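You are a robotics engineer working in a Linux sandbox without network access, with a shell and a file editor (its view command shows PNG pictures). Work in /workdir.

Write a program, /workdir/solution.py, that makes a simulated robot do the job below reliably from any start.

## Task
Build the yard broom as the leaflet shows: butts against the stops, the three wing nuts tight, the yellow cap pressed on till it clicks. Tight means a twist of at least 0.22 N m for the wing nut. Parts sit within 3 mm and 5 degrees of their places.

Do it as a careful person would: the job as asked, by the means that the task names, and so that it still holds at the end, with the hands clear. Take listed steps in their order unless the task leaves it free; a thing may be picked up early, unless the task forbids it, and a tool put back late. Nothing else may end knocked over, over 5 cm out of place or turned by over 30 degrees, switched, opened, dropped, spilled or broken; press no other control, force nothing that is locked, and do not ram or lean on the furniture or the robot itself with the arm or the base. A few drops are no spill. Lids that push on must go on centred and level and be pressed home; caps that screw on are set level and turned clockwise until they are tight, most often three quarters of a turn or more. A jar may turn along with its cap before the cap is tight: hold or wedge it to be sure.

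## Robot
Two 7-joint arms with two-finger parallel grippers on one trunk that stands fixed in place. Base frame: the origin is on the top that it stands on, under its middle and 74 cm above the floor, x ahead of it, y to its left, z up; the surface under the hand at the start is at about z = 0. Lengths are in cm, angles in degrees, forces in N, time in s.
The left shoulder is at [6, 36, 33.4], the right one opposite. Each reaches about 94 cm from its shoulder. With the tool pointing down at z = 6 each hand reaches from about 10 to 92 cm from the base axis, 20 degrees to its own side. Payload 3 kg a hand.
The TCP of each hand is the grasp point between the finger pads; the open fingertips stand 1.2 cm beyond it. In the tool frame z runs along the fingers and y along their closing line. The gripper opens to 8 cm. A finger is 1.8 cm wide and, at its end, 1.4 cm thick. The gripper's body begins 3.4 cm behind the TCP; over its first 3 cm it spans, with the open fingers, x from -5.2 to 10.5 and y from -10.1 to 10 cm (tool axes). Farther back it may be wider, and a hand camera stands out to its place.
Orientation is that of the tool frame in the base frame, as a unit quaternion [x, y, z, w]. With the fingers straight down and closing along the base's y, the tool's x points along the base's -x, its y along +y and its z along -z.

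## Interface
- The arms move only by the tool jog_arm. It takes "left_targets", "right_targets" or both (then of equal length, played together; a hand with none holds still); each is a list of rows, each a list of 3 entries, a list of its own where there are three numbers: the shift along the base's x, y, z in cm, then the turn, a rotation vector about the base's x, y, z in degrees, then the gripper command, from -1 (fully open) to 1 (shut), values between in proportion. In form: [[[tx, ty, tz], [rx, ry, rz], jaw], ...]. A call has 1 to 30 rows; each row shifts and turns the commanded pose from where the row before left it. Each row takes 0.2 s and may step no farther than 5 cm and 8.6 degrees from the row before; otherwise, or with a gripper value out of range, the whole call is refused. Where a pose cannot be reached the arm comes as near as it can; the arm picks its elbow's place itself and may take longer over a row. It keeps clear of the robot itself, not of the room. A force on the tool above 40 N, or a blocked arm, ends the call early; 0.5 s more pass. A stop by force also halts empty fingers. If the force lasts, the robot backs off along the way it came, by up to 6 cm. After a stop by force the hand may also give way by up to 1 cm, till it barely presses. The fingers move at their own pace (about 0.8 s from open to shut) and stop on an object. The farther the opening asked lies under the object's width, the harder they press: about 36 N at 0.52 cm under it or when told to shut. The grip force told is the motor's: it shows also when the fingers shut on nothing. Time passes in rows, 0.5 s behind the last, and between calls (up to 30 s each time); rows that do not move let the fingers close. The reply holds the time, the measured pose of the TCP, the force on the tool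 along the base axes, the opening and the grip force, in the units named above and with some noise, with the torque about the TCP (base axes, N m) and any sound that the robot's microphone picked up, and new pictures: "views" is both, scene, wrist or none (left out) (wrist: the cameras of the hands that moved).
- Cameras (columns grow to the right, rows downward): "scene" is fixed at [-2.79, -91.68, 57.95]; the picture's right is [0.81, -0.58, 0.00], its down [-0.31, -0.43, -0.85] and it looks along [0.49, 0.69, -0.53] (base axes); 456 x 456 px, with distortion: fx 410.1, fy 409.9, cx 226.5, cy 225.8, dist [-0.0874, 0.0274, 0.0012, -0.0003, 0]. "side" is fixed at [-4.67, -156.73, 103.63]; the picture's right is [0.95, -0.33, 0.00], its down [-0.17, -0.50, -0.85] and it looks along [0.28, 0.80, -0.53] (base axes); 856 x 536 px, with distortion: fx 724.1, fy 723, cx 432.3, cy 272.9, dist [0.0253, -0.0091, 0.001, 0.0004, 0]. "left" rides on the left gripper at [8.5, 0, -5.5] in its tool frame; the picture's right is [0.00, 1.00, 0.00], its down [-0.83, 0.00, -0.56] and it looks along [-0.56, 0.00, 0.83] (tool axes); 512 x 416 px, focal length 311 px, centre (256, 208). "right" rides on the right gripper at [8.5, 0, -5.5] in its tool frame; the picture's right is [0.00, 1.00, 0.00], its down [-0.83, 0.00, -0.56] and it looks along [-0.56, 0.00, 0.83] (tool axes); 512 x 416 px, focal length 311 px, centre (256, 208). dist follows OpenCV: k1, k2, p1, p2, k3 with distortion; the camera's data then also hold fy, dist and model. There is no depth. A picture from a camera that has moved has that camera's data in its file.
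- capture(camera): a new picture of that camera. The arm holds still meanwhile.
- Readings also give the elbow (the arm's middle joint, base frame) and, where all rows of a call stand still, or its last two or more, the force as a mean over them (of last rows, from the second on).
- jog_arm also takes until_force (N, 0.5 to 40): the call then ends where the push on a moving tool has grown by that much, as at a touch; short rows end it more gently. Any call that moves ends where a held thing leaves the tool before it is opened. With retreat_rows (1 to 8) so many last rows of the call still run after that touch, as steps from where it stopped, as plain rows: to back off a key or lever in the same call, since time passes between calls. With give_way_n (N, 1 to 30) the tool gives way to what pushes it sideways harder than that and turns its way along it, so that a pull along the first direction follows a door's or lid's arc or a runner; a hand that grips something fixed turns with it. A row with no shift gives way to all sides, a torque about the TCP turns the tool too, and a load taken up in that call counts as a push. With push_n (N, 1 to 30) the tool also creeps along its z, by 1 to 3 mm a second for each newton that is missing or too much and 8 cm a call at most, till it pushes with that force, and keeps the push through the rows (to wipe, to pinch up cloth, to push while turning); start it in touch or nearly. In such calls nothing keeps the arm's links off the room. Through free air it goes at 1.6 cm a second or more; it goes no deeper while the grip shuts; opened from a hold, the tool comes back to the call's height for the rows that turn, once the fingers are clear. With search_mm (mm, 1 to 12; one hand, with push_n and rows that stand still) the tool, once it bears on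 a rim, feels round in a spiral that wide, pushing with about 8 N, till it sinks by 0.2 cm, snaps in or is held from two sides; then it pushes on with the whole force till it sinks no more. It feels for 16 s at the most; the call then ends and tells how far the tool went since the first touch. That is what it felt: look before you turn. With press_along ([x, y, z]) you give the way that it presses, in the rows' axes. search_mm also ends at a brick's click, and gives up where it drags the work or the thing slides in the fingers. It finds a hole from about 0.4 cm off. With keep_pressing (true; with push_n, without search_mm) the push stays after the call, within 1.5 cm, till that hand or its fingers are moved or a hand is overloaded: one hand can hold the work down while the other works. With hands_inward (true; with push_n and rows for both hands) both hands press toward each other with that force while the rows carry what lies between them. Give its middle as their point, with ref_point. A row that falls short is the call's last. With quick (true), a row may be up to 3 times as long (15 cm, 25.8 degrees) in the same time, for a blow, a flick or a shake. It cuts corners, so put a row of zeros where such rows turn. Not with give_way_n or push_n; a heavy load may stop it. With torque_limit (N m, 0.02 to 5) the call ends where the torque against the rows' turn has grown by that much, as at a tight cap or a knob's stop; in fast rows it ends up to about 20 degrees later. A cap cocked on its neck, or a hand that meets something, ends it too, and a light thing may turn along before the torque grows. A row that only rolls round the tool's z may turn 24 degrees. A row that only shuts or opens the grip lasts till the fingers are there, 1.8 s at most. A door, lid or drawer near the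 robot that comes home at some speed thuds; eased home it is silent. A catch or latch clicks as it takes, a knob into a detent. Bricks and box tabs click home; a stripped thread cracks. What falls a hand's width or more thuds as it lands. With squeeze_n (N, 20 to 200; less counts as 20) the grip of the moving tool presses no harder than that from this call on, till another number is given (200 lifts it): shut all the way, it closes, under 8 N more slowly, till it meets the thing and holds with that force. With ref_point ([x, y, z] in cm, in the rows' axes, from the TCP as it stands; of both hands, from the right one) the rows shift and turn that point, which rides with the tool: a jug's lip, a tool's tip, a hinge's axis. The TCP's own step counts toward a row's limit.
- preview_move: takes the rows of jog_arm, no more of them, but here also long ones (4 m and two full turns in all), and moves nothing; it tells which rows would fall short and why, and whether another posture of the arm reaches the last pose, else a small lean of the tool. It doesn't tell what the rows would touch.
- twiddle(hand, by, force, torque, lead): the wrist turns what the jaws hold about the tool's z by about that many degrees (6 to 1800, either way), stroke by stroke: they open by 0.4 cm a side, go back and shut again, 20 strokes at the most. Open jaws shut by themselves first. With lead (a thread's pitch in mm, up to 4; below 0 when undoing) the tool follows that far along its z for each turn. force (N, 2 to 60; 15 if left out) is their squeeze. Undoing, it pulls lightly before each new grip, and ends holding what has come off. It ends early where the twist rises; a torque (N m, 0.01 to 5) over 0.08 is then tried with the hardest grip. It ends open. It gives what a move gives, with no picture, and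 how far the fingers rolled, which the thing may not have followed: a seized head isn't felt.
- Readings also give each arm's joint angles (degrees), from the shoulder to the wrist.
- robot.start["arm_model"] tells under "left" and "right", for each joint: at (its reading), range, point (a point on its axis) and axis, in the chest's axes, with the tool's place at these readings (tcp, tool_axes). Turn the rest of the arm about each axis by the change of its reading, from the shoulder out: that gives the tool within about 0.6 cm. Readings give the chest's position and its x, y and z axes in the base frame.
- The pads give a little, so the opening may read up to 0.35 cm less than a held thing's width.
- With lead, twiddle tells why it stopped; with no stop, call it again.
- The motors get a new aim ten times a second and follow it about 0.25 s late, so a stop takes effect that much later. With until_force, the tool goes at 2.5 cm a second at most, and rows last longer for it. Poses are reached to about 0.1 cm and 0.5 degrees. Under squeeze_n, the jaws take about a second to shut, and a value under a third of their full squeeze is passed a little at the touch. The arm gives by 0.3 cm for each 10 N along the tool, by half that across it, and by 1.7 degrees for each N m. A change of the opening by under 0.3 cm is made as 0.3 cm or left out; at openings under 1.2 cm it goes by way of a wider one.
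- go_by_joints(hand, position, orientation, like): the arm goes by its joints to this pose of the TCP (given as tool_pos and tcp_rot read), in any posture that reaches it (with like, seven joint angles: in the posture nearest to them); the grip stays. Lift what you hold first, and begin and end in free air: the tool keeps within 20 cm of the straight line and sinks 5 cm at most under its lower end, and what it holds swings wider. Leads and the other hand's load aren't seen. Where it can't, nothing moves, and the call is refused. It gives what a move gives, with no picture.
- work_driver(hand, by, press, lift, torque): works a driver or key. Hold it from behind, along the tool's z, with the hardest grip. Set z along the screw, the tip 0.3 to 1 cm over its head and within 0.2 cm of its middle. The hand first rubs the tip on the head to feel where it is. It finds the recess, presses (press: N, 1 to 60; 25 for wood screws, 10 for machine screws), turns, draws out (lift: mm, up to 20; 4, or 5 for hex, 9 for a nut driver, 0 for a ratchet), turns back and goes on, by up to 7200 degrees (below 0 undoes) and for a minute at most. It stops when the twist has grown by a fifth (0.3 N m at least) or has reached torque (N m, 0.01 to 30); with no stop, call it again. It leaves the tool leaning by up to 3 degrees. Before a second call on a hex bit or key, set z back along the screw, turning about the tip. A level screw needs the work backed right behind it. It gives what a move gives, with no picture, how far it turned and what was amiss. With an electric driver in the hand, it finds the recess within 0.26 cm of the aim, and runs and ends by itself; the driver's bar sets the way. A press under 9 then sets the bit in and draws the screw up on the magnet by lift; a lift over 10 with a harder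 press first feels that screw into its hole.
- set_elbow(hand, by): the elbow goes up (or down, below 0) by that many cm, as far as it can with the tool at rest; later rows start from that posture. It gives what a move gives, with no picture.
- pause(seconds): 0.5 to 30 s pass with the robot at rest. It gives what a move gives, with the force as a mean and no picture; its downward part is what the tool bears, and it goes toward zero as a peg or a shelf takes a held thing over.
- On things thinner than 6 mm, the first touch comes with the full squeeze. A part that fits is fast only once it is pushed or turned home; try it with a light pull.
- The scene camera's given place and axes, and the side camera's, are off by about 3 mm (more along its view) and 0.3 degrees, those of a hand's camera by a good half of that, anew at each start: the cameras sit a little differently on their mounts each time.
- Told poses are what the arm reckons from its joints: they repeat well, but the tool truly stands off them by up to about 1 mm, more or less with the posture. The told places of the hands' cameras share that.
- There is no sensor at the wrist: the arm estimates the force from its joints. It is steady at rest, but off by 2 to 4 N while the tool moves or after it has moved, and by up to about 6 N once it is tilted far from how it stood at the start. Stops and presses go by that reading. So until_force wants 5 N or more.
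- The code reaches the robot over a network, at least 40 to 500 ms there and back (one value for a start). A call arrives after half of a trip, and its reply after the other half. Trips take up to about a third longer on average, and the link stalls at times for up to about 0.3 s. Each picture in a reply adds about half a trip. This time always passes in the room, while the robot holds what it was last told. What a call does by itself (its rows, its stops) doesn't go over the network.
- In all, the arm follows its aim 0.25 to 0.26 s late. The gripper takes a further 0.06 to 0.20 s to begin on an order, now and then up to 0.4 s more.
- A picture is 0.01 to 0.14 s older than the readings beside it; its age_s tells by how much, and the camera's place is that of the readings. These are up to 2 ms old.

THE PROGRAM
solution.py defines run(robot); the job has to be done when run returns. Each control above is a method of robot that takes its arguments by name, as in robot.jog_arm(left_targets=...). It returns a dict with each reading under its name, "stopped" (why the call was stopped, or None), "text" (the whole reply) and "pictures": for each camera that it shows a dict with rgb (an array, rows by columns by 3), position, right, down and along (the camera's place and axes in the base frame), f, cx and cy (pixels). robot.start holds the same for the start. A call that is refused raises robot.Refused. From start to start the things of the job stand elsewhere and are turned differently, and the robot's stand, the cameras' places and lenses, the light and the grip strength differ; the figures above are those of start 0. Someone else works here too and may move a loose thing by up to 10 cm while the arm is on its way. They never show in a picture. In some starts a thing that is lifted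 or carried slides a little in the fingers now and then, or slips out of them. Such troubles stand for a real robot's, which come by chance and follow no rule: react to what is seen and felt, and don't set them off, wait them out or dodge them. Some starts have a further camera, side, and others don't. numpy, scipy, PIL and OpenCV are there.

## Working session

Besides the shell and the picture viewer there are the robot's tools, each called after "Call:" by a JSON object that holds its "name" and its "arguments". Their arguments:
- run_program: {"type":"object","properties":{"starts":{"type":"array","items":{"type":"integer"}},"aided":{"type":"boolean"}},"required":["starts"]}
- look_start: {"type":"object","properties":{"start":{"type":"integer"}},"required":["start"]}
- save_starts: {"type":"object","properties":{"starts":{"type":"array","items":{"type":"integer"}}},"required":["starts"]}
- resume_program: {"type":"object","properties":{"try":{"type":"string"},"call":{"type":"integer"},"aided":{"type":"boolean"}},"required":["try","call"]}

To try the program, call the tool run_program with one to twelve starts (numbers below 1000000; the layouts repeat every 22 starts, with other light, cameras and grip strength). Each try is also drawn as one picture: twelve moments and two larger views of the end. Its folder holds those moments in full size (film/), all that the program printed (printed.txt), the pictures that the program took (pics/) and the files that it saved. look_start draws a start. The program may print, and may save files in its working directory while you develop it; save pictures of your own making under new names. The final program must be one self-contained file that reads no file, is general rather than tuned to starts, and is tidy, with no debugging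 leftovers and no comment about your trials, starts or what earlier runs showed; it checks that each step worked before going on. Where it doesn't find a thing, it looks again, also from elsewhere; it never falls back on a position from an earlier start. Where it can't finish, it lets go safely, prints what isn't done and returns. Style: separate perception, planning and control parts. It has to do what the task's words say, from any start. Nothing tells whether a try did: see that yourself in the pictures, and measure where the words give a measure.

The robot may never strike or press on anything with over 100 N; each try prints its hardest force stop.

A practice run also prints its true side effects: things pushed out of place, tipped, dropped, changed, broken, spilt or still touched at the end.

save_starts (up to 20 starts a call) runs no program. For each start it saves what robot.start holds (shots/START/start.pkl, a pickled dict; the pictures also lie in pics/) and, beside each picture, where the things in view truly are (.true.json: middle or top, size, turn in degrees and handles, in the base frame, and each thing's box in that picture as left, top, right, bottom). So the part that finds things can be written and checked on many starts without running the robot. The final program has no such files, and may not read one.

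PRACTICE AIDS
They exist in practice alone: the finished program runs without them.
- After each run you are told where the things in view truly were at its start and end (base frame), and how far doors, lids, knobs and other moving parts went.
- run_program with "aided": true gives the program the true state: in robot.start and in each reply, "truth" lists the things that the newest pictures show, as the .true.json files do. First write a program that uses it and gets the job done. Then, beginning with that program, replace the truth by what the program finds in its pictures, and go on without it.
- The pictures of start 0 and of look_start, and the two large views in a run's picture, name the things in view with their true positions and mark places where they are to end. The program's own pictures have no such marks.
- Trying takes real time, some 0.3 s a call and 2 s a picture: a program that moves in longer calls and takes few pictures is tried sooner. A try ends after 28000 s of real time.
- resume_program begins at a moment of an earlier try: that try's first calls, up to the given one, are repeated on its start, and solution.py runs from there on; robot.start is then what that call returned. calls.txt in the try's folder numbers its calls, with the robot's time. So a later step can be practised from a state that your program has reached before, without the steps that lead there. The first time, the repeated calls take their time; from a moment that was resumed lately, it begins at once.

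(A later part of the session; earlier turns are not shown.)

```bash
cd /workdir; sed -n 570,836p src/p40*.py
```

```text
                return arm, grasp._replace(peek=0.0)
        self.refused.clear()
        raise Trouble(f"the broom cannot be held by its {kind.name}")

    def straddling(self):
        """The arm and the grasp whose fingers stand either side of the handle. It leans back to leave room at the head."""
        arm, handle = self.team()[0], self.one(HANDLE)
        opening = 2 * SPIGOT_RADIUS + 1.1
        for (yaw, pitch), x in itertools.product(((180, 22), (0, -25), (180, 12), (180, 0), (0, 0)), (30, 27, 24)):
            tool = tool_pose((x, 0, lowest_corner(pitch) - 0.65), yaw, pitch)
            if self.allows(arm, handle.pose @ tool, opening, self.obstacles(handle)):
                return arm, Grasp(tool, 2 * SPIGOT_RADIUS, opening)
        return self.steadying(HANDLE)

    def way_back(self, slack):
        """A slide by the cover's knob to where the broom was to be built, if it is this far off and that place is free."""
        ends, cover, fixed = np.outer((-30, 35), EX), self.one(COVER), Obstacles(self.fixtures)
        if (not cover.seat or np.linalg.norm(self.site(ends) - self.planned(ends), axis=1).max() < slack
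                or self.in_the_way(moved(self.planned, balls(HEAD_ROOM.solids + FAN_ROOM.solids + LANE_ROOM.solids)), 0.0)):
            return None
        target = self.planned @ cover.seat
        picks = self.picks(cover, cover.pose, without=[thing for thing in self.parts if thing.seat])
        ways = [Transfer(cover, arm, grasp, target) for arm, grasp in picks
                if self.allows(arm, target @ grasp.tool, grasp.opening, fixed)]
        return min(ways, key=lambda way: way.grasp.cost, default=None)

    def swing_handle(self, angle):
        """The handle, with all that is on it, has been seen at this angle to the head."""
        swung = Pose.flat(*STUDS[2], angle) @ Pose(-STUDS[2])
        for thing in self.fitted(HANDLE) + self.fitted(GRIP) + self.fitted(CAP):
            self.correct(thing, self.site @ swung @ thing.kind.seats[0])

    def seat_at(self, kind, pose):
        """The free seat, if any, into which a thing at this pose has fallen when its turn had come."""
        earlier = STEPS[:[step[0] for step in STEPS].index(kind)]
        if kind is SHELL or any(self.loose(step[0]) for step in earlier):
            return None
        if kind in (GRIP, CAP):
            return self.seat_on_handle(kind, pose)
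        return next((seat for seat in self.free_seats(kind) if lies_at(kind, pose, self.site @ seat)), None)

    def seat_on_handle(self, kind, pose):
        """The seat of a grip or cap that is seen at this pose, if it has been started on the handle."""
        handle = self.one(HANDLE).pose
        ends = handle.inv()(pose(np.outer((0, GRIP_LENGTH if kind is GRIP else CAP_BODY), EX)))
        started = np.abs(ends[:, 1:]).max() < 1.2 and ends[:, 0].min() < HANDLE_LENGTH - 0.3
        return self.site.inv() @ handle @ Pose(ends[:, 0].min() * EX) if started else None

    def turners(self, seat):
        """The arms that can give a nut in this seat half a turn at a stroke, the one with most ease first."""
        fixed, spot = Obstacles(self.fixtures), self.site(seat.p + NUT_GRIP * EZ)
        arms = [arm for arm in self.arms if all(self.allows(arm, tool_pose(spot, arm.mid_yaw(spot) + yaw), WING_CLEARANCE, fixed)
                                                for yaw in range(-90, 91, 30))]
        return sorted(arms, key=lambda arm: -min(arm.comfort(spot), 5.0))

    def team_comforts(self, axes, origins):
        """Per pose of the shell: how well within reach the work of both arms lies."""
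        ends = [np.min([arm.comfort(axes @ (x * EX) + origins) for x in (27, 34, 41)], axis=0) + 1.5 for arm in self.arms]
        heads = [np.min([arm.comfort(axes @ stud + origins) for stud in STUDS], axis=0) + 1.0 for arm in self.arms]
        return np.choose(axes[:, 1, 0] < 0, np.minimum(ends, heads[::-1]))

    def obstacles(self, *but, also=()):
        return Obstacles([thing for thing in [*self.parts, *self.fixtures, *also] if thing not in but])

    def rooms(self, kind):
        """The rooms that the broom comes to fill before a thing of this kind is fitted.

        Till the shell is in place, bundles may lie where the fan will be.
        """
        last = 0 if kind is BUNDLE and self.loose(SHELL) else [step[0] for step in STEPS].index(kind)
        return [Thing(room, self.site) for room in {room.name: room for _, _, room in STEPS[:last + 1]}.values()]

    def set_site(self, pose):
        """The shell is to lie here, or lies here with all that is fitted to it."""
        self.site = pose
        for thing in self.parts:
            if thing.seat:
                thing.pose = pose @ thing.seat

    def correct(self, thing, pose):
        """A part of the broom has been seen at this pose; from now on it moves with the broom from there."""
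        thing.pose, thing.seat = pose, self.site.inv() @ pose

    def floor(self, spot):
        """The height of what a small thing at this spot would lie on."""
        plates = ((self.one(TRAY), rectangle(*TRAY_HALF), TRAY_TOP), (self.one(COVER), OUTLINE, COVER_THICK))
        tops = [thing.pose.p[2] + top for thing, outline, top in plates if within(outline, thing.pose.inv()(spot))]
        if self.fitted(BUNDLE) and Obstacles(self.fitted(BUNDLE)).clearances(np.array([spot]))[0] < 0.5:
            tops.append(2.5)
        return max(tops, default=0.0)

    def floors(self, spot):
        """The heights on which a small thing near this spot may lie. A nut may have fallen on its stud."""
        on_stud = self.fitted(WASHER) and np.linalg.norm((self.site(STUDS) - spot)[:, :2], axis=1).min() < 1.5
        return {self.floor(spot + 1.5 * level(yaw)) for yaw in range(0, 360, 45)} | ({THREAD_START} if on_stud else set())

    def over_fan(self, points):
        """Which of these points are over the bundles of the broom, or nearly. What falls between those is past reach."""
        local = self.site.inv()(points)
        return (np.abs(local[..., 0] + 21) < 16.5) & (np.abs(local[..., 1]) < 17)

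    def vacant(self, points):
        """Which of these points lie on no known thing but the tray."""
        leaflet = self.one(LEAFLET)
        local = leaflet.pose.inv()(points * (1, 1, 0))
        known = Obstacles([t for t in self.parts + self.fixtures if not t.lost and t.kind not in (TRAY, LEAFLET)])
        return (known.clearances(points) > 0.7) & ((local[:, 0] < -0.5) | (np.abs(local[:, 1]) > LEAFLET_HALF + 2))

    def is_new(self, kind, pose):
        """Whether a thing at this pose is none of those of its kind whose places are known."""
        places = [(other.middle, other.pose.p) for other in self.all(kind) if not other.lost]
        if kind is BUNDLE:
            return all(np.linalg.norm(np.cross(np.subtract(ends, pose.p), pose.R[:, 0]), axis=1).max() > 1.2
                       or np.linalg.norm(ends[1] - pose.p) > 6.0 for ends in places)
        return all(np.linalg.norm((middle - pose(middle_of(kind)))[:2]) > 1.3 for middle, _ in places)

    def in_the_way(self, body, margin):
        return Obstacles([thing for thing in self.parts if not thing.seat]).near(body, margin)

    def site_costs(self, axes, origins):
        """Per pose of the shell: how strained the arms are there, and how much must go by way of the table."""
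        def comfort(point):
            return np.array([arm.comfort(axes @ point + origins) for arm in self.arms])

        knob, fan = KNOB_X * EX, [slot(number)(15 * EX) for number in (0, 7)]
        errands = [(self.one(BAR).middle, knob, 3.0), (self.one(COVER).pose(knob), knob, 1.5),
                   (self.one(HANDLE).pose(11 * EX), 12 * EX, 0.5)]
        errands += [(bundle.pose(15 * EX), np.mean(fan, axis=0), 0.7) for bundle in self.all(BUNDLE)]
        errands += [(washer.middle, stud, 0.7) for washer in self.all(WASHER) for stud in STUDS]
        costs = sum(cost * np.all(np.minimum(comfort(place), [[arm.comfort(source)] for arm in self.arms]) < 0.5, axis=0)
                    for source, place, cost in errands)
        alone = np.min([comfort(place).max(0) for place in (*fan, *STUDS, 12 * EX)], axis=0)
        together = self.team_comforts(axes, origins)
        return costs - 2 * np.minimum(alone, 3) - np.minimum(together, 3) + 50 * (np.minimum(alone, together) < 0)

    def roomy_sites(self):
        """The axes and origins of the shell's poses at which the broom and the hands keep clear of the fixtures."""
        fixed, axes, origins = Obstacles(self.fixtures), [], []
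        spots = GRID[(GRID[:, 0] > 20) & (GRID[:, 0] < 64) & (GRID[:, 1] % 2 == 0)]
        rooms = [(fixed.clearances(GRID, z), balls([solid._replace(high=(*solid.high[:2], solid.low[2]))
                                                    for room in kinds for solid in room.solids], 3.0))
                 for z, kinds in ((1.0, (TAIL_ROOM, TIPS_ROOM, LANE_ROOM, FAN_ROOM, HEAD_ROOM)), (7.0, (HAND_ROOM,)))]
        for yaw in range(2, 360, 4):
            free = spots
            for clearances, body in rooms:
                for points in np.array_split(moved(Pose.flat(0, 0, 0, yaw), body), 8):
                    free = free[np.all(clearances[grid_cells(free[:, None] + points[:, :2])] > 0.9, axis=1)]
            axes += [turn(yaw * EZ)] * len(free)
            origins += [(*spot, 0.0) for spot in free]
        return np.reshape(axes, (-1, 3, 3)), np.reshape(origins, (-1, 3))

    def likely_sites(self, count):
        """Poses for the shell, well apart, that leave room for the broom; each with its cost, best first."""
        axes, origins = self.roomy_sites()
        costs = self.site_costs(axes, origins)
        loose = Obstacles([thing for thing in self.parts if thing.kind is not SHELL])
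        head, rest = balls(HEAD_ROOM.solids, 2.5), balls(FAN_ROOM.solids + LANE_ROOM.solids + TAIL_ROOM.solids, 2.5)
        found, fixed, tail = [], Obstacles(self.fixtures), balls(TAIL_ROOM.solids, 3.0)
        for number in np.argsort(costs)[:min(1500, np.sum(costs < 40))]:
            pose = Pose(origins[number], axes[number])
            cost = sum(2.0 if thing.kind is BUNDLE else 1.0 for thing in loose.near(moved(pose, head), 1.0))
            cost += 1.5 * (3.0 - fixed.gaps(moved(pose, tail), 3.0).min())
            found.append((costs[number] + cost + 0.3 * len(loose.near(moved(pose, rest), 0.5)), pose))
        sites = []
        for cost, pose in sorted(found, key=lambda site: site[0]):
            if all(np.linalg.norm(pose(STUDS) - other(STUDS), axis=1).max() > 4.0 for _, other in sites):
                sites.append((cost, pose))
        return sites[:count]

    def rehearse(self, site):
        """Play the whole job through in thought; tell how much has to go by way of the table."""
        shop, cost = copy.copy(self), 0.0
        shop.parts, shop.site = [copy.copy(thing) for thing in self.parts], site
        if not all([shop.steadying(HANDLE), shop.steadying(COVER), *(shop.team()[1] in shop.turners(s) for s in NUT.seats[::6])]):
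            raise Trouble("the nuts are out of reach")
        for _ in range(MOST_MOVES):
            way = shop.next_move()
            if way is None:
                return cost
            way.thing.seat = way.seat
            way.thing.pose = way.target if way.seat else way.thing.kind.rest(way.target)
            cost += 0 if way.seat else 8.0 if way.grasp.opening == 0 else 3.0 if way.thing.kind in (WASHER, BAR) else 0.6
            if cost > 45:
                break
            log('   ', way.thing.kind.name, way.arm.side, 'IN' if way.seat else way.thing.middle[:2])
        raise Trouble("the plan leads nowhere")

    def choose_site(self):
        """The best of the first few likely sites at which the whole job can be done."""
        workable = []
        for cost, site in self.likely_sites(12):
            try:
                workable.append((cost + self.rehearse(site), site))
                log('site', fp(site), round(cost, 1), round(workable[-1][0], 1))
            except Trouble:
                log('site', fp(site), round(cost, 1), sys.exc_info()[1])
                continue
            if len(workable) == 3:
                break
        if not workable:
            raise Trouble("there is no room to build the broom")
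        self.site = self.planned = min(workable, key=lambda choice: choice[0])[1]

    def parking_stance(self, arm):
        """High up and drawn in, turned away from the other arm, as far as the wall lets hand and elbow."""
        walls, pinch = Obstacles(self.all(WALL)), np.clip(27 - arm.wall + arm.shoulder[1], 0, 10)
        for yaw in np.sign(arm.shoulder[1]) * np.arange(50, -31, -10):
            stance = np.r_[arm.shoulder[:2] + (32 + pinch) * level(yaw)[:2], 42 - 0.6 * pinch, yaw, 0, 0]
            if not walls.near(moved(stance_pose(stance), gripper_balls(8.0)), 6.0):
                break
        return stance

    def allows(self, arm, tool, opening, obstacles, peek=0.0):
        """Whether the arm can come down to this tool pose from above."""
        if tool.R[2, 2] > -0.3 or np.linalg.norm((tool.p - arm.shoulder)[:2]) > 90:
            return False
        stance, hand = arm.stance(tool), gripper_balls(round(opening, 1))
        body, above = moved(tool, hand), [backed(stance, HOVER), backed(stance, HOVER, peek)]
        way = np.array([stance, raised(stance, LIFT), *above])
        return (lowest(body) > -0.05 and arm.ease(way) > 0 and not obstacles.near(body, 0.1)
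                and not any(other is arm and np.all(np.abs(stance - failed) < (2, 2, 10, 12, 5, 5)) for other, failed in self.refused)
                and not obstacles.arm_gaps(arm, way).any() and arm.passes(way, self.barriers[arm], self.caution)
                and not any(obstacles.near(moved(stance_pose(up), hand), 0.9) for up in above))

    def failures_at(self, spot):
        return sum(np.linalg.norm((stance[:3] - spot)[:2]) < 1.5 for _, stance in self.refused)

    def picks(self, thing, pose, exact=False, without=(), also=(), under=np.inf):
        """The arms and grasps, under a cost, by which a thing at this pose can be taken, were some things gone or others there."""
        obstacles = self.obstacles(thing, *without, also=also)
        askew = thing.kind not in (GRIP, CAP) and not is_level(pose) or thing.kind in (GRIP, CAP) and abs(pose.R[2, 0]) > 0.09
        if exact and askew or obstacles.pin(moved(pose, balls(thing.kind.solids))):
            return []
        if isinstance(pose, Spot):
            grasps = [] if exact or self.failures_at(pose.p) > 1 else blind_grasps(thing.kind, pose, obstacles)
        else:
            grasps = thing.kind.grasps(pose)
        grasps = [grasp._replace(peek=grasp.peek * exact) for grasp in grasps if grasp.cost < under and (grasp.exact or not exact)]
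        return [(arm, grasp) for grasp in grasps for arm in self.arms
                if self.allows(arm, pose @ grasp.tool, grasp.opening, obstacles, grasp.peek)
                and not obstacles.near(moved(pose @ grasp.tool, gripper_balls(round(grasp.width, 1))), 0.0)]

    def effort(self, way):
        """What a transfer costs: a poor grasp, much turning, a strained arm."""
        start, goal = (way.arm.stance(end @ way.grasp.tool) for end in (way.thing.pose, way.target))
        return way.grasp.cost + abs(goal[3] - start[3]) / 60 - min(way.arm.ease([start, goal]), 6.0)

    def fittings(self, thing, picks, seats):
        """The transfers by which these picks go on into these seats."""
        fixed = Obstacles(self.fixtures)
        arms = self.turners(seats[0]) if thing.kind is NUT else self.team()[:1] if thing.kind in (GRIP, CAP) else self.arms
        return (Transfer(thing, arm, grasp, self.site @ seat, seat) for arm, grasp in picks if arm in arms
                for seat in seats if self.allows(arm, self.site @ seat @ grasp.tool, grasp.opening, fixed))

    def fitters(self, thing, seats):
        """The arms that can put a thing in one of these seats."""
        grasps = [grasp for grasp in thing.kind.grasps(self.site @ seats[0]) if grasp.exact]
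        return [arm for arm in self.arms if any(self.fittings(thing, [(arm, grasp) for grasp in grasps], seats))]

    def deliveries(self, thing, seats):
        """The ways to bring a thing to one of these seats, best first."""
        return sorted(self.fittings(thing, self.picks(thing, thing.pose, exact=True), seats), key=self.effort)

    def parkings(self, thing, picks, takers):
        """Ways to set a thing down clear of all else and of the broom, best within reach of one of the takers."""
        others = self.obstacles(thing)
        room = np.min([others.clearances(GRID) - 1.6, Obstacles(self.rooms(thing.kind)).clearances(GRID) - 2.0,
```

```bash
cd /workdir; cat src/p70*.py
```

```text
# ======================================================================================
# The job
# ======================================================================================

# Half turns that bring a started nut near its washer, and the twist (N m) that it is tightened with.
RUN_DOWN, TWIST = 9, 0.45
# The angle by which that twist swings the handle in the head.
TWIST_SWING = 0.3
# The pushes that are tried in turn on a part that is not yet home.
PRESSES = (22, 30, 38)


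class Job(Handler):
    """The steps of the leaflet."""

    def __init__(self, robot):
        super().__init__(robot)
        self.butts_home = self.tight = self.finished = False

    def take_stock(self):
        """Find the fixtures and all the parts."""
        shop, views = self.shop, []
        left, right = (hand.tool.p[1] for hand in self.hands)
        for shift in (0, -5, 4):
            views += self.survey(survey_tour(left, right, shift))
            trays, leaflets, bundles = find_trays(views), find_leaflets(views), find_bundles(views)
            if trays and leaflets and len(bundles) > 4:
                break
        else:
            raise Trouble("the work place is not to be recognised")
        shop.furnish(trays[0], leaflets[0], find_wall(views, trays[0].p[1] + 35),
                     np.median([pose(BUNDLE_LENGTH * EX)[1] for pose in bundles]))
        shop.parts += [Thing(WASHER, trays[0] @ Pose(rest)) for rest in WASHERS_ON_TRAY]
        for kind, count, _ in sorted(STEPS, key=lambda step: step[0] is NUT):
            for pose in itertools.islice(self.sightings(kind, views, []), count - len(shop.all(kind))):
                shop.parts.append(Thing(kind, pose))
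            while len(shop.all(kind)) < count:
                shop.parts.append(Thing(kind, next(self.search(kind, trays[0].p))))
        log(*[f'stock {t.kind.name} {fp(t.pose)}\n' for t in shop.parts + shop.fixtures])
        dump_shop(shop)
        shop.choose_site()

    def place_shell(self, way):
        self.transfer(way)
        shell = way.thing
        off = self.shop.site.inv() @ shell.pose
        if np.linalg.norm(off.p) > 1.0 or abs(off.yaw) > 3.0:
            raise Trouble("the shell is not where the broom is to be built")
        shell.seat = way.seat
        self.shop.set_site(shell.pose)

    def butt_gaps(self, hand=None):
        """How far each bundle in the shell is from its stop. One that a look from right above misses counts as lost."""
        gaps = dict.fromkeys(self.shop.fitted(BUNDLE))

        def measure(point, height):
            view = self.look_down(point, height, hand)
            self.sight_broom(view)
            gaps.update({bundle: butt_gap(bundle.pose, view) for bundle, gap in gaps.items() if gap is None})
            log('SEATS', [None if o is None else round(float(o), 2) for o in gaps.values()])

        measure(np.mean([bundle.pose(2.5 * EX) for bundle in gaps], axis=0), 22)
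        for bundle in gaps:
            if gaps[bundle] is None:
                measure(bundle.pose(4 * EX), 19)
                bundle.lost = gaps[bundle] is None
        if None in gaps.values():
            raise Trouble("a bundle does not lie in its groove")
        return list(gaps.values())

    def lay_bundle(self, way):
        """Drop a bundle into its groove, a little short of the stop; the fingers stay above its neighbours."""
        hand = self.take(way)
        release = way.target @ Pose((0.5, 0, 0.95), turn(-3 * EY))
        self.bring(hand, raised(hand.placing(release), 5))
        self.check_load(hand)
        hand.move(raised(hand.placing(release), 1.5))
        hand.settle(raised(hand.placing(release), 1.5))
        hand.sink(hand.placing(release)[2], step=0.5)
        self.leave(hand, way, hand.width + 0.9)
        self.butts_home = False
        self.butt_gaps(hand)

    def leave(self, hand, way, opening):
        """Let a thing go in its seat."""
        hand.open(opening)
        way.thing.seat, way.thing.pose = way.seat, self.shop.site @ way.seat
        hand.withdraw()

    def close_gaps(self):
        """Slide the shell under the bundles till all the butts are against the stops."""
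        shop, shell, hand = self.shop, self.shop.one(SHELL), None
        for _ in range(3):
            gap = max(self.butt_gaps(hand))
            if gap < 0.15:
                self.butts_home = True
                return
            picks = shop.picks(shell, shell.pose, without=[thing for thing in shop.parts if thing.seat])
            if not picks:
                break
            arm, grasp = min(picks, key=lambda pick: pick[1].cost)
            hand = self.hand(arm)
            self.seize(hand, shell, grasp)
            start = hand.tool.p
            hand.feel(-(gap + 0.3) * shell.pose.R[:, 0], 15, 0.2)
            hand.open(grasp.opening)
            shop.set_site(shell.pose.shifted((hand.tool.p - start) * (1, 1, 0)))
            hand.withdraw()
        raise Trouble("the butts do not come up to the stops")

    def thread(self, way):
        """Put the bar, the handle or the cover on its studs."""
        shop, thing, seat, hand = self.shop, way.thing, way.seat, self.hand(way.arm)
        studs = {BAR.name: STUDS[:2], HANDLE.name: STUDS[2:], COVER.name: STUDS}[thing.kind.name]
        rise = STUD_TOP - lowest(moved(seat, balls(thing.kind.solids)))
        holes = seat.inv()(studs + (STUD_TOP - rise) * EZ)
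        hand.opening = 8.0
        self.bring(hand, raised(way.arm.stance(way.target @ way.grasp.tool), rise + 4))
        self.sight_broom(hand.look())
        self.take(way)

        def over(height):
            return hand.placing((shop.site @ seat).shifted(height * EZ))

        self.bring(hand, over(rise + 2.0))
        self.check_load(hand)
        for _ in range(4):
            hand.move(over(rise + 0.5))
            self.check_load(hand)
            hand.settle(over(rise + 0.35), 0.045, hand.held(holes))
            if not hand.sink(over(rise - 1.0)[2], step=0.15) and self.check_load(hand) < 1.5:
                break
            hand.move(raised(hand.stance, 2.0))
        else:
            raise Trouble(f"the {thing.kind.name} does not go on its studs")
        hand.sink(over(0)[2], step=0.2)
        log('seated', (shop.site.inv() @ thing.pose).p)
        self.leave(hand, way, hand.width + 1.0)
        if not self.refit(thing, hand.look()) or not lies_at(thing.kind, thing.pose, shop.site @ seat):
            thing.seat, thing.lost = None, True
            raise Trouble(f"the {thing.kind.name} does not sit on its studs")
        log('off', fp((shop.site @ seat).inv() @ thing.pose))
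        thing.pose = shop.site @ seat

    def sight_stud(self, hand, seat, yaw):
        """Where a stud stands, as this hand sees it from straight above, and that view. Its washer marks it best."""
        shop = self.shop
        stances = [backed(np.r_[shop.site(seat.p)[:2], STUD_TOP, yaw + spin, 0, 0], 6.0, -6.3)
                   for spin in (0, -45, 45, -90, -135, -180)]
        self.bring_to_any(hand, sorted(stances, key=lambda stance: bool(hand.load and shop.over_fan(stance[:3]))))
        view = hand.look()
        self.sight_broom(view)
        ringed = all(np.linalg.norm(free.p - seat.p) > 1.0 for free in shop.free_seats(WASHER))
        point = shop.site(seat.p) if ringed else np.r_[shop.site(seat.p)[:2], STUD_TOP]
        fit = fit_from_above(ring_shape if ringed else stud_shape, point, view)
        log('stud', fit.pose.p - point, round(fit.share, 2), round(fit.ends, 2))
        return (fit.pose.p if fit.share > 0.55 else point)[:2], view

    def start_on_stud(self, way, yaw):
        """Take a washer or a nut, and slip it over the end of its stud."""
        hand, underside = self.take(way), way.thing.kind.solids[0].low[2]
        for attempt in range(4):
            spot, _ = self.sight_stud(hand, way.seat, yaw)

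            def over(height):
                axes = turn(wrap(yaw - hand.stance[3]) * EZ) @ rests_level(0)(hand.load.pose).R
                return hand.placing(Pose((*spot, STUD_TOP - underside + height), axes))

            hand.move(raised(over(1.0), 2.0), over(1.0))
            self.check_load(hand)
            hand.settle(over(0.3), 0.04, [hand.held.p])
            hand.sink(over(-0.9)[2], 7.0, 0.1)
            if hand.tool.p[2] > over(-0.5)[2]:
                hand.jog([hand.row()] * 2, push_n=5, **({"search_mm": 3} if attempt else {}))
            log('depth', hand.tool.p[2] - over(0)[2])
            if hand.tool.p[2] < over(-0.5)[2]:
                return hand
            hand.move(raised(hand.stance, 1.5))
        raise Trouble(f"the {way.thing.kind.name} does not go on its stud")

    def fit_washer(self, way):
        hand, washer = self.start_on_stud(way, way.arm.stance(way.target @ way.grasp.tool)[3]), way.thing
        self.leave(hand, way, way.grasp.opening)
        fit = fit_from_above(ring_shape, washer.pose.p, hand.look())
        log('ring', fit.pose.p - washer.pose.p, fit.share)
        if fit.share < 0.45 or np.linalg.norm(fit.pose.p - washer.pose.p) > 0.6:
            washer.lost = True
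            raise Trouble("the washer does not lie on its stud")

    def grip_nut(self, hand, nut, stance):
        """Shut the fingers on the boss of a nut that is on its stud."""
        hand.move(stance)
        hand.settle(stance, 0.08)
        hand.shut()
        if not hand.grips(2 * BOSS_RADIUS):
            nut.lost = hand.width < 2 * BOSS_RADIUS
            raise Trouble("the fingers missed the wing nut on its stud")

    def come_to_nut(self, hand, nut):
        """Look how a nut stands on its stud, and take it with room for a stroke; tell the stance for that."""
        middle, hand.opening = hand.arm.mid_yaw(nut.pose.p), WING_CLEARANCE
        spot, view = self.sight_stud(hand, nut.seat, middle + 45)
        yaw = middle + 60 + wrap(wing_yaw((*spot, nut.seat.p[2]), view) - middle - 60, 180)
        stance = np.r_[spot, nut.seat.p[2] + NUT_GRIP, yaw, 0, 0]
        self.travel(hand, raised(stance, LIFT + 1), [stance])
        self.grip_nut(hand, nut, stance)
        return stance

    def swing_back(self, hand, nut, stance):
        """Let the nut go, and take it again half a turn back."""
        hand.opening, hand.load = WING_CLEARANCE, None
        hand.jog([hand.row()] + [hand.row(spin=22.5 * EZ)] * 8)
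        self.grip_nut(hand, nut, np.r_[stance[:3], hand.stance[3], 0, 0])

    def fit_nut(self, way):
        hand, nut = self.start_on_stud(way, way.arm.mid_yaw(way.target.p) + 90), way.thing
        nut.seat = way.seat
        log('nut starts at', nut.pose.p[2])
        self.run_down(hand, nut, np.r_[nut.pose.p[:2], nut.seat.p[2] + NUT_GRIP])

    def resume_nut(self, nut):
        hand = self.hand((self.shop.turners(nut.seat) or self.shop.team()[1:])[0])
        self.run_down(hand, nut, self.come_to_nut(hand, nut))

    def run_down(self, hand, nut, stance):
        """Run the nut in the fingers down till just over its washer. Tight before the others are down, it would tip the cover."""
        while not nut.home:
            resists = hand.stroke(15, **({"torque_limit": 0.35} if nut.half_turns else {"push_n": 5}))
            nut.home, nut.half_turns = resists and nut.half_turns > 0 or nut.half_turns >= RUN_DOWN, nut.half_turns + 1
            if not nut.home:
                self.swing_back(hand, nut, stance)
        hand.open(WING_CLEARANCE)
        nut.pose = self.shop.site @ nut.seat
        hand.withdraw()

    def hold_broom(self, kind):
        """Take hold of the broom by its cover, its handle or its grip; tell the hand."""
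        arm, grasp = self.shop.steadying(kind)
        self.seize(self.hand(arm), self.shop.one(kind), grasp)
        if kind is COVER:
            self.shop.set_site(rests_level(0)(self.shop.one(COVER).pose))
        self.together = True
        return self.hand(arm)

    def slide_back(self, way):
        """Slide the broom along the table to where it was to be built."""
        shop, hand = self.shop, self.hand(way.arm)
        self.seize(hand, way.thing, way.grasp)
        held = hand.tool.inv() @ rests_level(0)(way.thing.pose)
        goal = hand.arm.stance(shop.planned @ held.inv())
        hand.jog(hand.rows([goal], 1.0, 2.5)[:30], until_force=20)
        shop.set_site(rests_level(0)(hand.tool @ held))
        if hand.stopped:
            shop.planned = shop.site
        hand.open(way.grasp.opening)
        hand.withdraw()

    def follow_holder(self, hand):
        """The hand that holds the head gives way to the pushes of this one, and the broom goes with it."""
        holder = self.other(hand)
        before = holder.tool.p
        holder.read(max(hand.reply, holder.reply, key=lambda reply: reply["clock"]))
        self.shop.set_site(self.shop.site.shifted((holder.tool.p - before) * (1, 1, 0)))

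    def straighten(self, aim=0.0):
        """The handle has play in its channel: swing it to this angle with the head. Tell whether it is near that.

        The arms give, the more so once the handle is clamped, so what one push has not brought about is added to the next.
        """
        shop, off, swing_by = self.shop, 0.0, 0.0
        for attempt in range(6):
            view = self.look_down(shop.site(9 * EX), 34)
            self.sight_broom(view)
            before, off = off, handle_swing(shop.site, view) - aim
            log('ASKEW', off + aim)
            shop.swing_handle(off + aim)
            if abs(off) < 0.35 or attempt == 5:
                return abs(off) < 0.5
            swing_by = 0.9 * off + (swing_by - before + off) * (before * off > 0)
            self.hold_broom(COVER)
            hand = self.hold_broom(GRIP if shop.fitted(GRIP) else HANDLE)
            lever = (hand.tool.p - shop.site(STUDS[2])) * (1, 1, 0)
            hand.push(np.cross(EZ, lever) * -np.radians(swing_by), 15, 0.15)
            hand.jog([hand.row()] * 2)
            self.free_hands()

    def turn_tight(self, hand, nut):
        """Turn a nut till it resists; tell how far the hand turned for that."""
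        stance = self.come_to_nut(hand, nut)
        for strokes in range(2 * RUN_DOWN):
            if hand.stroke(7, torque_limit=TWIST):
                break
            self.swing_back(hand, nut, stance)
        else:
            raise Trouble("a wing nut does not grow tight")
        log('tight after', strokes, stance[3] - hand.stance[3], hand.moment, hand.width, fp(self.shop.site))
        turned = stance[3] - hand.stance[3] + 180 * strokes
        hand.open(WING_CLEARANCE)
        hand.withdraw()
        return turned

    def tighten(self):
        """Go round the nuts till none gives. The fingers of the other hand stand either side of the handle, lest the broom turn.

        The fingers slip round a tight nut by some 35 degrees, till they meet its wings.
        """
        shop = self.shop
        self.straighten(-TWIST_SWING)
        arm, grasp = shop.straddling()
        self.reach_for(self.hand(arm), shop.one(HANDLE), grasp)
        hand, self.together = self.other(self.hand(arm)), True
        nuts = sorted(shop.fitted(NUT), key=lambda nut: -nut.seat.p[0])
        for lap in range(5):
            if max([self.turn_tight(hand, nut) for nut in nuts]) < 70 and lap:
                self.tight = True
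                return self.free_hands()
        raise Trouble("the wing nuts do not stay tight")

    def sight_spigot(self, views):
        """Correct the handle's pose from views of its end; tell whether they show it."""
        handle = self.shop.one(HANDLE)
        fit = fit_spigot(handle.pose, views)
        log('spigot', fp(handle.pose @ Pose(HANDLE_LENGTH * EX)), '->', fp(fit.pose @ Pose(HANDLE_LENGTH * EX)), round(fit.share, 2), round(fit.ends, 2), 'in head', fp(self.shop.site.inv() @ fit.pose))
        if fit.share > 0.47:
            self.shop.correct(handle, fit.pose)
        return fit.share > 0.47

    def before_spigot(self, hand, distance, height=0.0, aside=0.0):
        """The stance that holds the load in line with the handle, its mouth this far from the handle's end."""
        handle = self.shop.one(HANDLE).pose
        axes = tool_pose((0, 0, 0), handle.yaw).R @ hand.held.R
        axes = swing(axes[:, 0], handle.R[:, 0]) @ axes
        return hand.placing(Pose(handle((HANDLE_LENGTH + distance, aside, 0)) + height * EZ, axes))

    def line_up(self, hand, height):
        """Look at the handle's end from two sides, and bring the mouth of the load just before it."""
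        self.follow_holder(hand)
        hand.move(self.before_spigot(hand, 1.2, 4.0))
        for distance, rise in ((0.0, 4.0), (-0.8, 5.5), (1.0, 5.5)):
            views = []
            for aside in (-2.0, 2.0):
                hand.move(self.before_spigot(hand, distance, rise, aside))
                views.append(hand.look())
            if self.sight_spigot(views):
                break
        else:
            raise Trouble("the end of the handle does not show")
        self.check_load(hand)
        hand.move(self.before_spigot(hand, 1.0, 3.5))
        hand.settle(self.before_spigot(hand, 0.7, 0.6), 0.06, [hand.held.p])
        hand.sink(self.before_spigot(hand, 0.7, height)[2], step=0.15)

    def start_on_handle(self, hand):
        """Slip the mouth of the load over the handle's end. Where it butts, twist it, or try higher and lower."""
        handle = self.shop.one(HANDLE)
        for height in (0, 0.13, -0.13, 0.26, -0.26, 0, 0.4, -0.4):
            self.line_up(hand, height)
            inward, hand.clicked = -handle.pose.R[:, 0], False
            hand.feel((1.2 - self.depth(hand)) * inward, 8.0, 0.1)
            log('started', height, self.depth(hand), handle.pose.inv()(hand.load.pose.p), hand.force)
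            if self.depth(hand) < 0.9:
                hand.jog([hand.row(spin=angle * inward) for angle in (4, -4, -4, 4) * 2], push_n=7, press_along=inward.tolist())
                log('twisted', self.depth(hand), handle.pose.inv()(hand.load.pose.p), hand.force)
            if self.depth(hand) > 0.9:
                return
            hand.move(hand.stance + np.r_[-2.0 * inward, 0, 0, 0])
        raise Trouble(f"the {hand.load.kind.name} does not go on the handle")

    def depth(self, hand):
        """How far the mouth of the load has gone past the handle's end."""
        self.follow_holder(hand)
        return HANDLE_LENGTH - self.shop.one(HANDLE).pose.inv()(hand.load.pose.p)[0]

    def push_on(self, way):
        """Push the grip or the cap onto the handle while the other hand holds the head."""
        thing, hand = way.thing, self.take(way)
        self.bring(hand, self.before_spigot(hand, 1.2, 4.0))
        self.together = True
        self.hold_broom(COVER)
        self.start_on_handle(hand)
        inward, length = -self.shop.one(HANDLE).pose.R[:, 0], HANDLE_LENGTH - along_handle(thing.kind)
        left = length - self.depth(hand)
        thing.seat = way.seat
        goal = hand.tool.p + left * inward
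        hand.feel((left + 0.2) * inward, 10, 0.45)
        if thing.kind is GRIP:
            hand.push(((goal - hand.tool.p) @ inward + 1.0) * inward, 20, 0.15)
        log('pushed', (goal - hand.tool.p) @ inward, hand.force, hand.reply.get('heard'))
        hand.open(way.grasp.opening)
        hand.withdraw()
        self.press_home(hand, thing)

    def way_to_go(self, hand, thing):
        """How far the grip or the cap is from home."""
        handle, home = self.shop.one(HANDLE), along_handle(thing.kind)
        self.follow_holder(hand)
        if thing.kind is GRIP:
            view = self.look_down(handle.pose(28 * EX), 22, hand)
            self.sight_spigot([view])
            mouth = (home + grip_gap(handle.pose, view)) * EX
        else:
            fit = fit_cap(handle.pose, self.look_down(handle.pose(31 * EX), 20, hand))
            log('on handle', fp(fit.pose), round(fit.share, 2), round(fit.ends, 2))
            mouth = handle.pose.inv()(fit.pose.p) if fit.share > 0.4 else (HANDLE_LENGTH + 1) * EX
        log('to go', thing.kind.name, mouth - home * EX)
        if not self.shop.seat_on_handle(thing.kind, handle.pose @ Pose(mouth)):
            thing.seat, thing.lost = None, True
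            raise Trouble(f"the {thing.kind.name} is not on the handle")
        self.shop.correct(thing, handle.pose @ Pose(mouth))
        return mouth[0] - home

    def press_home(self, hand, thing):
        """Press the grip till it is seen to be home, the cap till it clicks; ever harder, the other hand holding the head."""
        if not self.together:
            self.hold_broom(COVER)
        for force in (*PRESSES, None):
            left = self.way_to_go(hand, thing)
            if thing.kind is CAP and not (force or hand.clicked) and left < 0.5:
                print("The cap is pressed home as hard as can be, but no click was heard.")
                hand.clicked = True
            thing.home = left < 0.25 if thing.kind is GRIP else hand.clicked
            if thing.home:
                return self.free_hands()
            if force:
                (self.press_grip if thing.kind is GRIP else self.press_cap)(hand, thing, left, force)
        raise Trouble(f"the {thing.kind.name} does not go home")

    def press_grip(self, hand, grip, left, force):
        self.seize(hand, grip, grip_grasps(grip.pose)[0])
        hand.push(-(left + force / 15) * grip.pose.R[:, 0], force, 0.45)
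        hand.open(hand.width + 1.5)
        hand.withdraw()

    def press_cap(self, hand, cap, left, force):
        """The cap would slide in the fingers, so the shut fingers push on its loop. Both arms give under the push."""
        hand.opening, inward = 0.0, -cap.pose.R[:, 0] * (1, 1, 0)
        start = hand.arm.stance(tool_pose((*cap.pose((CAP_LENGTH + 1.5) * EX)[:2], FINGERTIP + 0.6), cap.pose.yaw))
        self.travel(hand, raised(start, LIFT + 1), [start])
        hand.settle(raised(start, LIFT), 0.1)
        if hand.sink(start[2], 8.0, 0.5):
            raise Trouble("the fingers met something behind the cap")
        hand.push((left + 0.7 + force / 14) * inward, force, 0.1)
        log('pressed', force, hand.tool.p - start[:3], hand.force, hand.reply.get('heard'))
        hand.move(start)
        hand.withdraw()

    def finish(self):
        if not self.straighten():
            print("The handle stays a little out of line with the head.")
        self.finished = True

    def advance(self):
        """Do the next thing that the job calls for."""
        shop = self.shop
        if not shop.site:
            return self.take_stock()
        if not shop.loose(BUNDLE) and not self.butts_home:
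            return self.close_gaps()
        way = shop.way_back(1.5 if self.tight and shop.loose(GRIP) else 6.0)
        if way:
            return self.slide_back(way)
        for thing in self.started():
            return self.resume_nut(thing) if thing.kind is NUT else self.press_home(self.hand(shop.team()[0]), thing)
        if not shop.loose(NUT) and not self.tight:
            return self.tighten()
        if not shop.loose(CAP):
            return self.finish()
        way = shop.next_move()
        log('NEXT', way.thing.kind.name, way.arm.side, 'IN' if way.seat else 'aside' if way.grasp.opening else 'DRAG', way.arm.stance(way.thing.pose @ way.grasp.tool), way.arm.stance(way.target @ way.grasp.tool), fp(way.target))
        fit = {SHELL.name: self.place_shell, BUNDLE.name: self.lay_bundle, WASHER.name: self.fit_washer,
               NUT.name: self.fit_nut, GRIP.name: self.push_on, CAP.name: self.push_on}.get(way.thing.kind.name, self.thread)
        return fit(way) if way.seat else self.transfer(way)

    def recover(self, thorough):
        """Whatever went wrong may have jolted the bundles, so they are checked anew while they show."""
        super().recover(thorough)
        shop = self.shop
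        if not shop.fitted(BAR) and shop.site and not shop.in_the_way(moved(shop.site, balls(HEAD_ROOM.solids)), 0.0):
            self.butts_home = False

    def started(self):
        """The parts that are on the broom but have yet to be brought home."""
        return [thing for kind in (NUT, GRIP, CAP) for thing in self.shop.fitted(kind) if not thing.home]

    def progress(self):
        return sum(bool(thing.seat) + thing.home for thing in self.shop.parts) + bool(self.shop.site) + self.butts_home + self.tight

    def undone(self):
        """What remains to be done, in words."""
        counts = [(count - len(self.shop.fitted(kind)), kind.name) for kind, count, _ in STEPS]
        return ([f"{count} {name} to fit" for count, name in counts if count]
                + [f"a {thing.kind.name} to bring home" for thing in self.started()]
                + ["butts to bring to the stops"] * (not self.butts_home) + ["wing nuts to tighten"] * (not self.tight)
                + ["handle to set straight"] * (not self.finished))

    def work(self):
        """Go on till the job is done, setting things right after each trouble. Give up where nothing comes of that."""
        best, steps, troubles, troubled = 0, 0, 0, False
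        while self.undone():
            try:
                if troubled:
                    self.recover(troubles == 4)
                troubled = False
                self.advance()
            except (Trouble, self.robot.Refused) as trouble:
                log('TROUBLE', trouble); traceback.print_exc(file=_log)
                print(f"Trouble: {trouble}.")
                troubled, troubles = True, troubles + 1
                if troubles >= MOST_TROUBLES:
                    raise Trouble(str(trouble))
            steps += 1
            if self.progress() > best:
                best, steps, troubles = self.progress(), 0, 0
                self.shop.refused.clear()
                checkpoint(self)
            elif steps > MOST_MOVES / 2:
                raise Trouble("moving things about leads nowhere")


def run(robot):
    job = Job(robot)
    try:
        job.work()
    except Trouble as trouble:
        print(f"Stopped: {trouble}.")
    job.stand_down()
    print(f"Not done: {', '.join(job.undone())}." if job.undone() else "The broom is built.")
```

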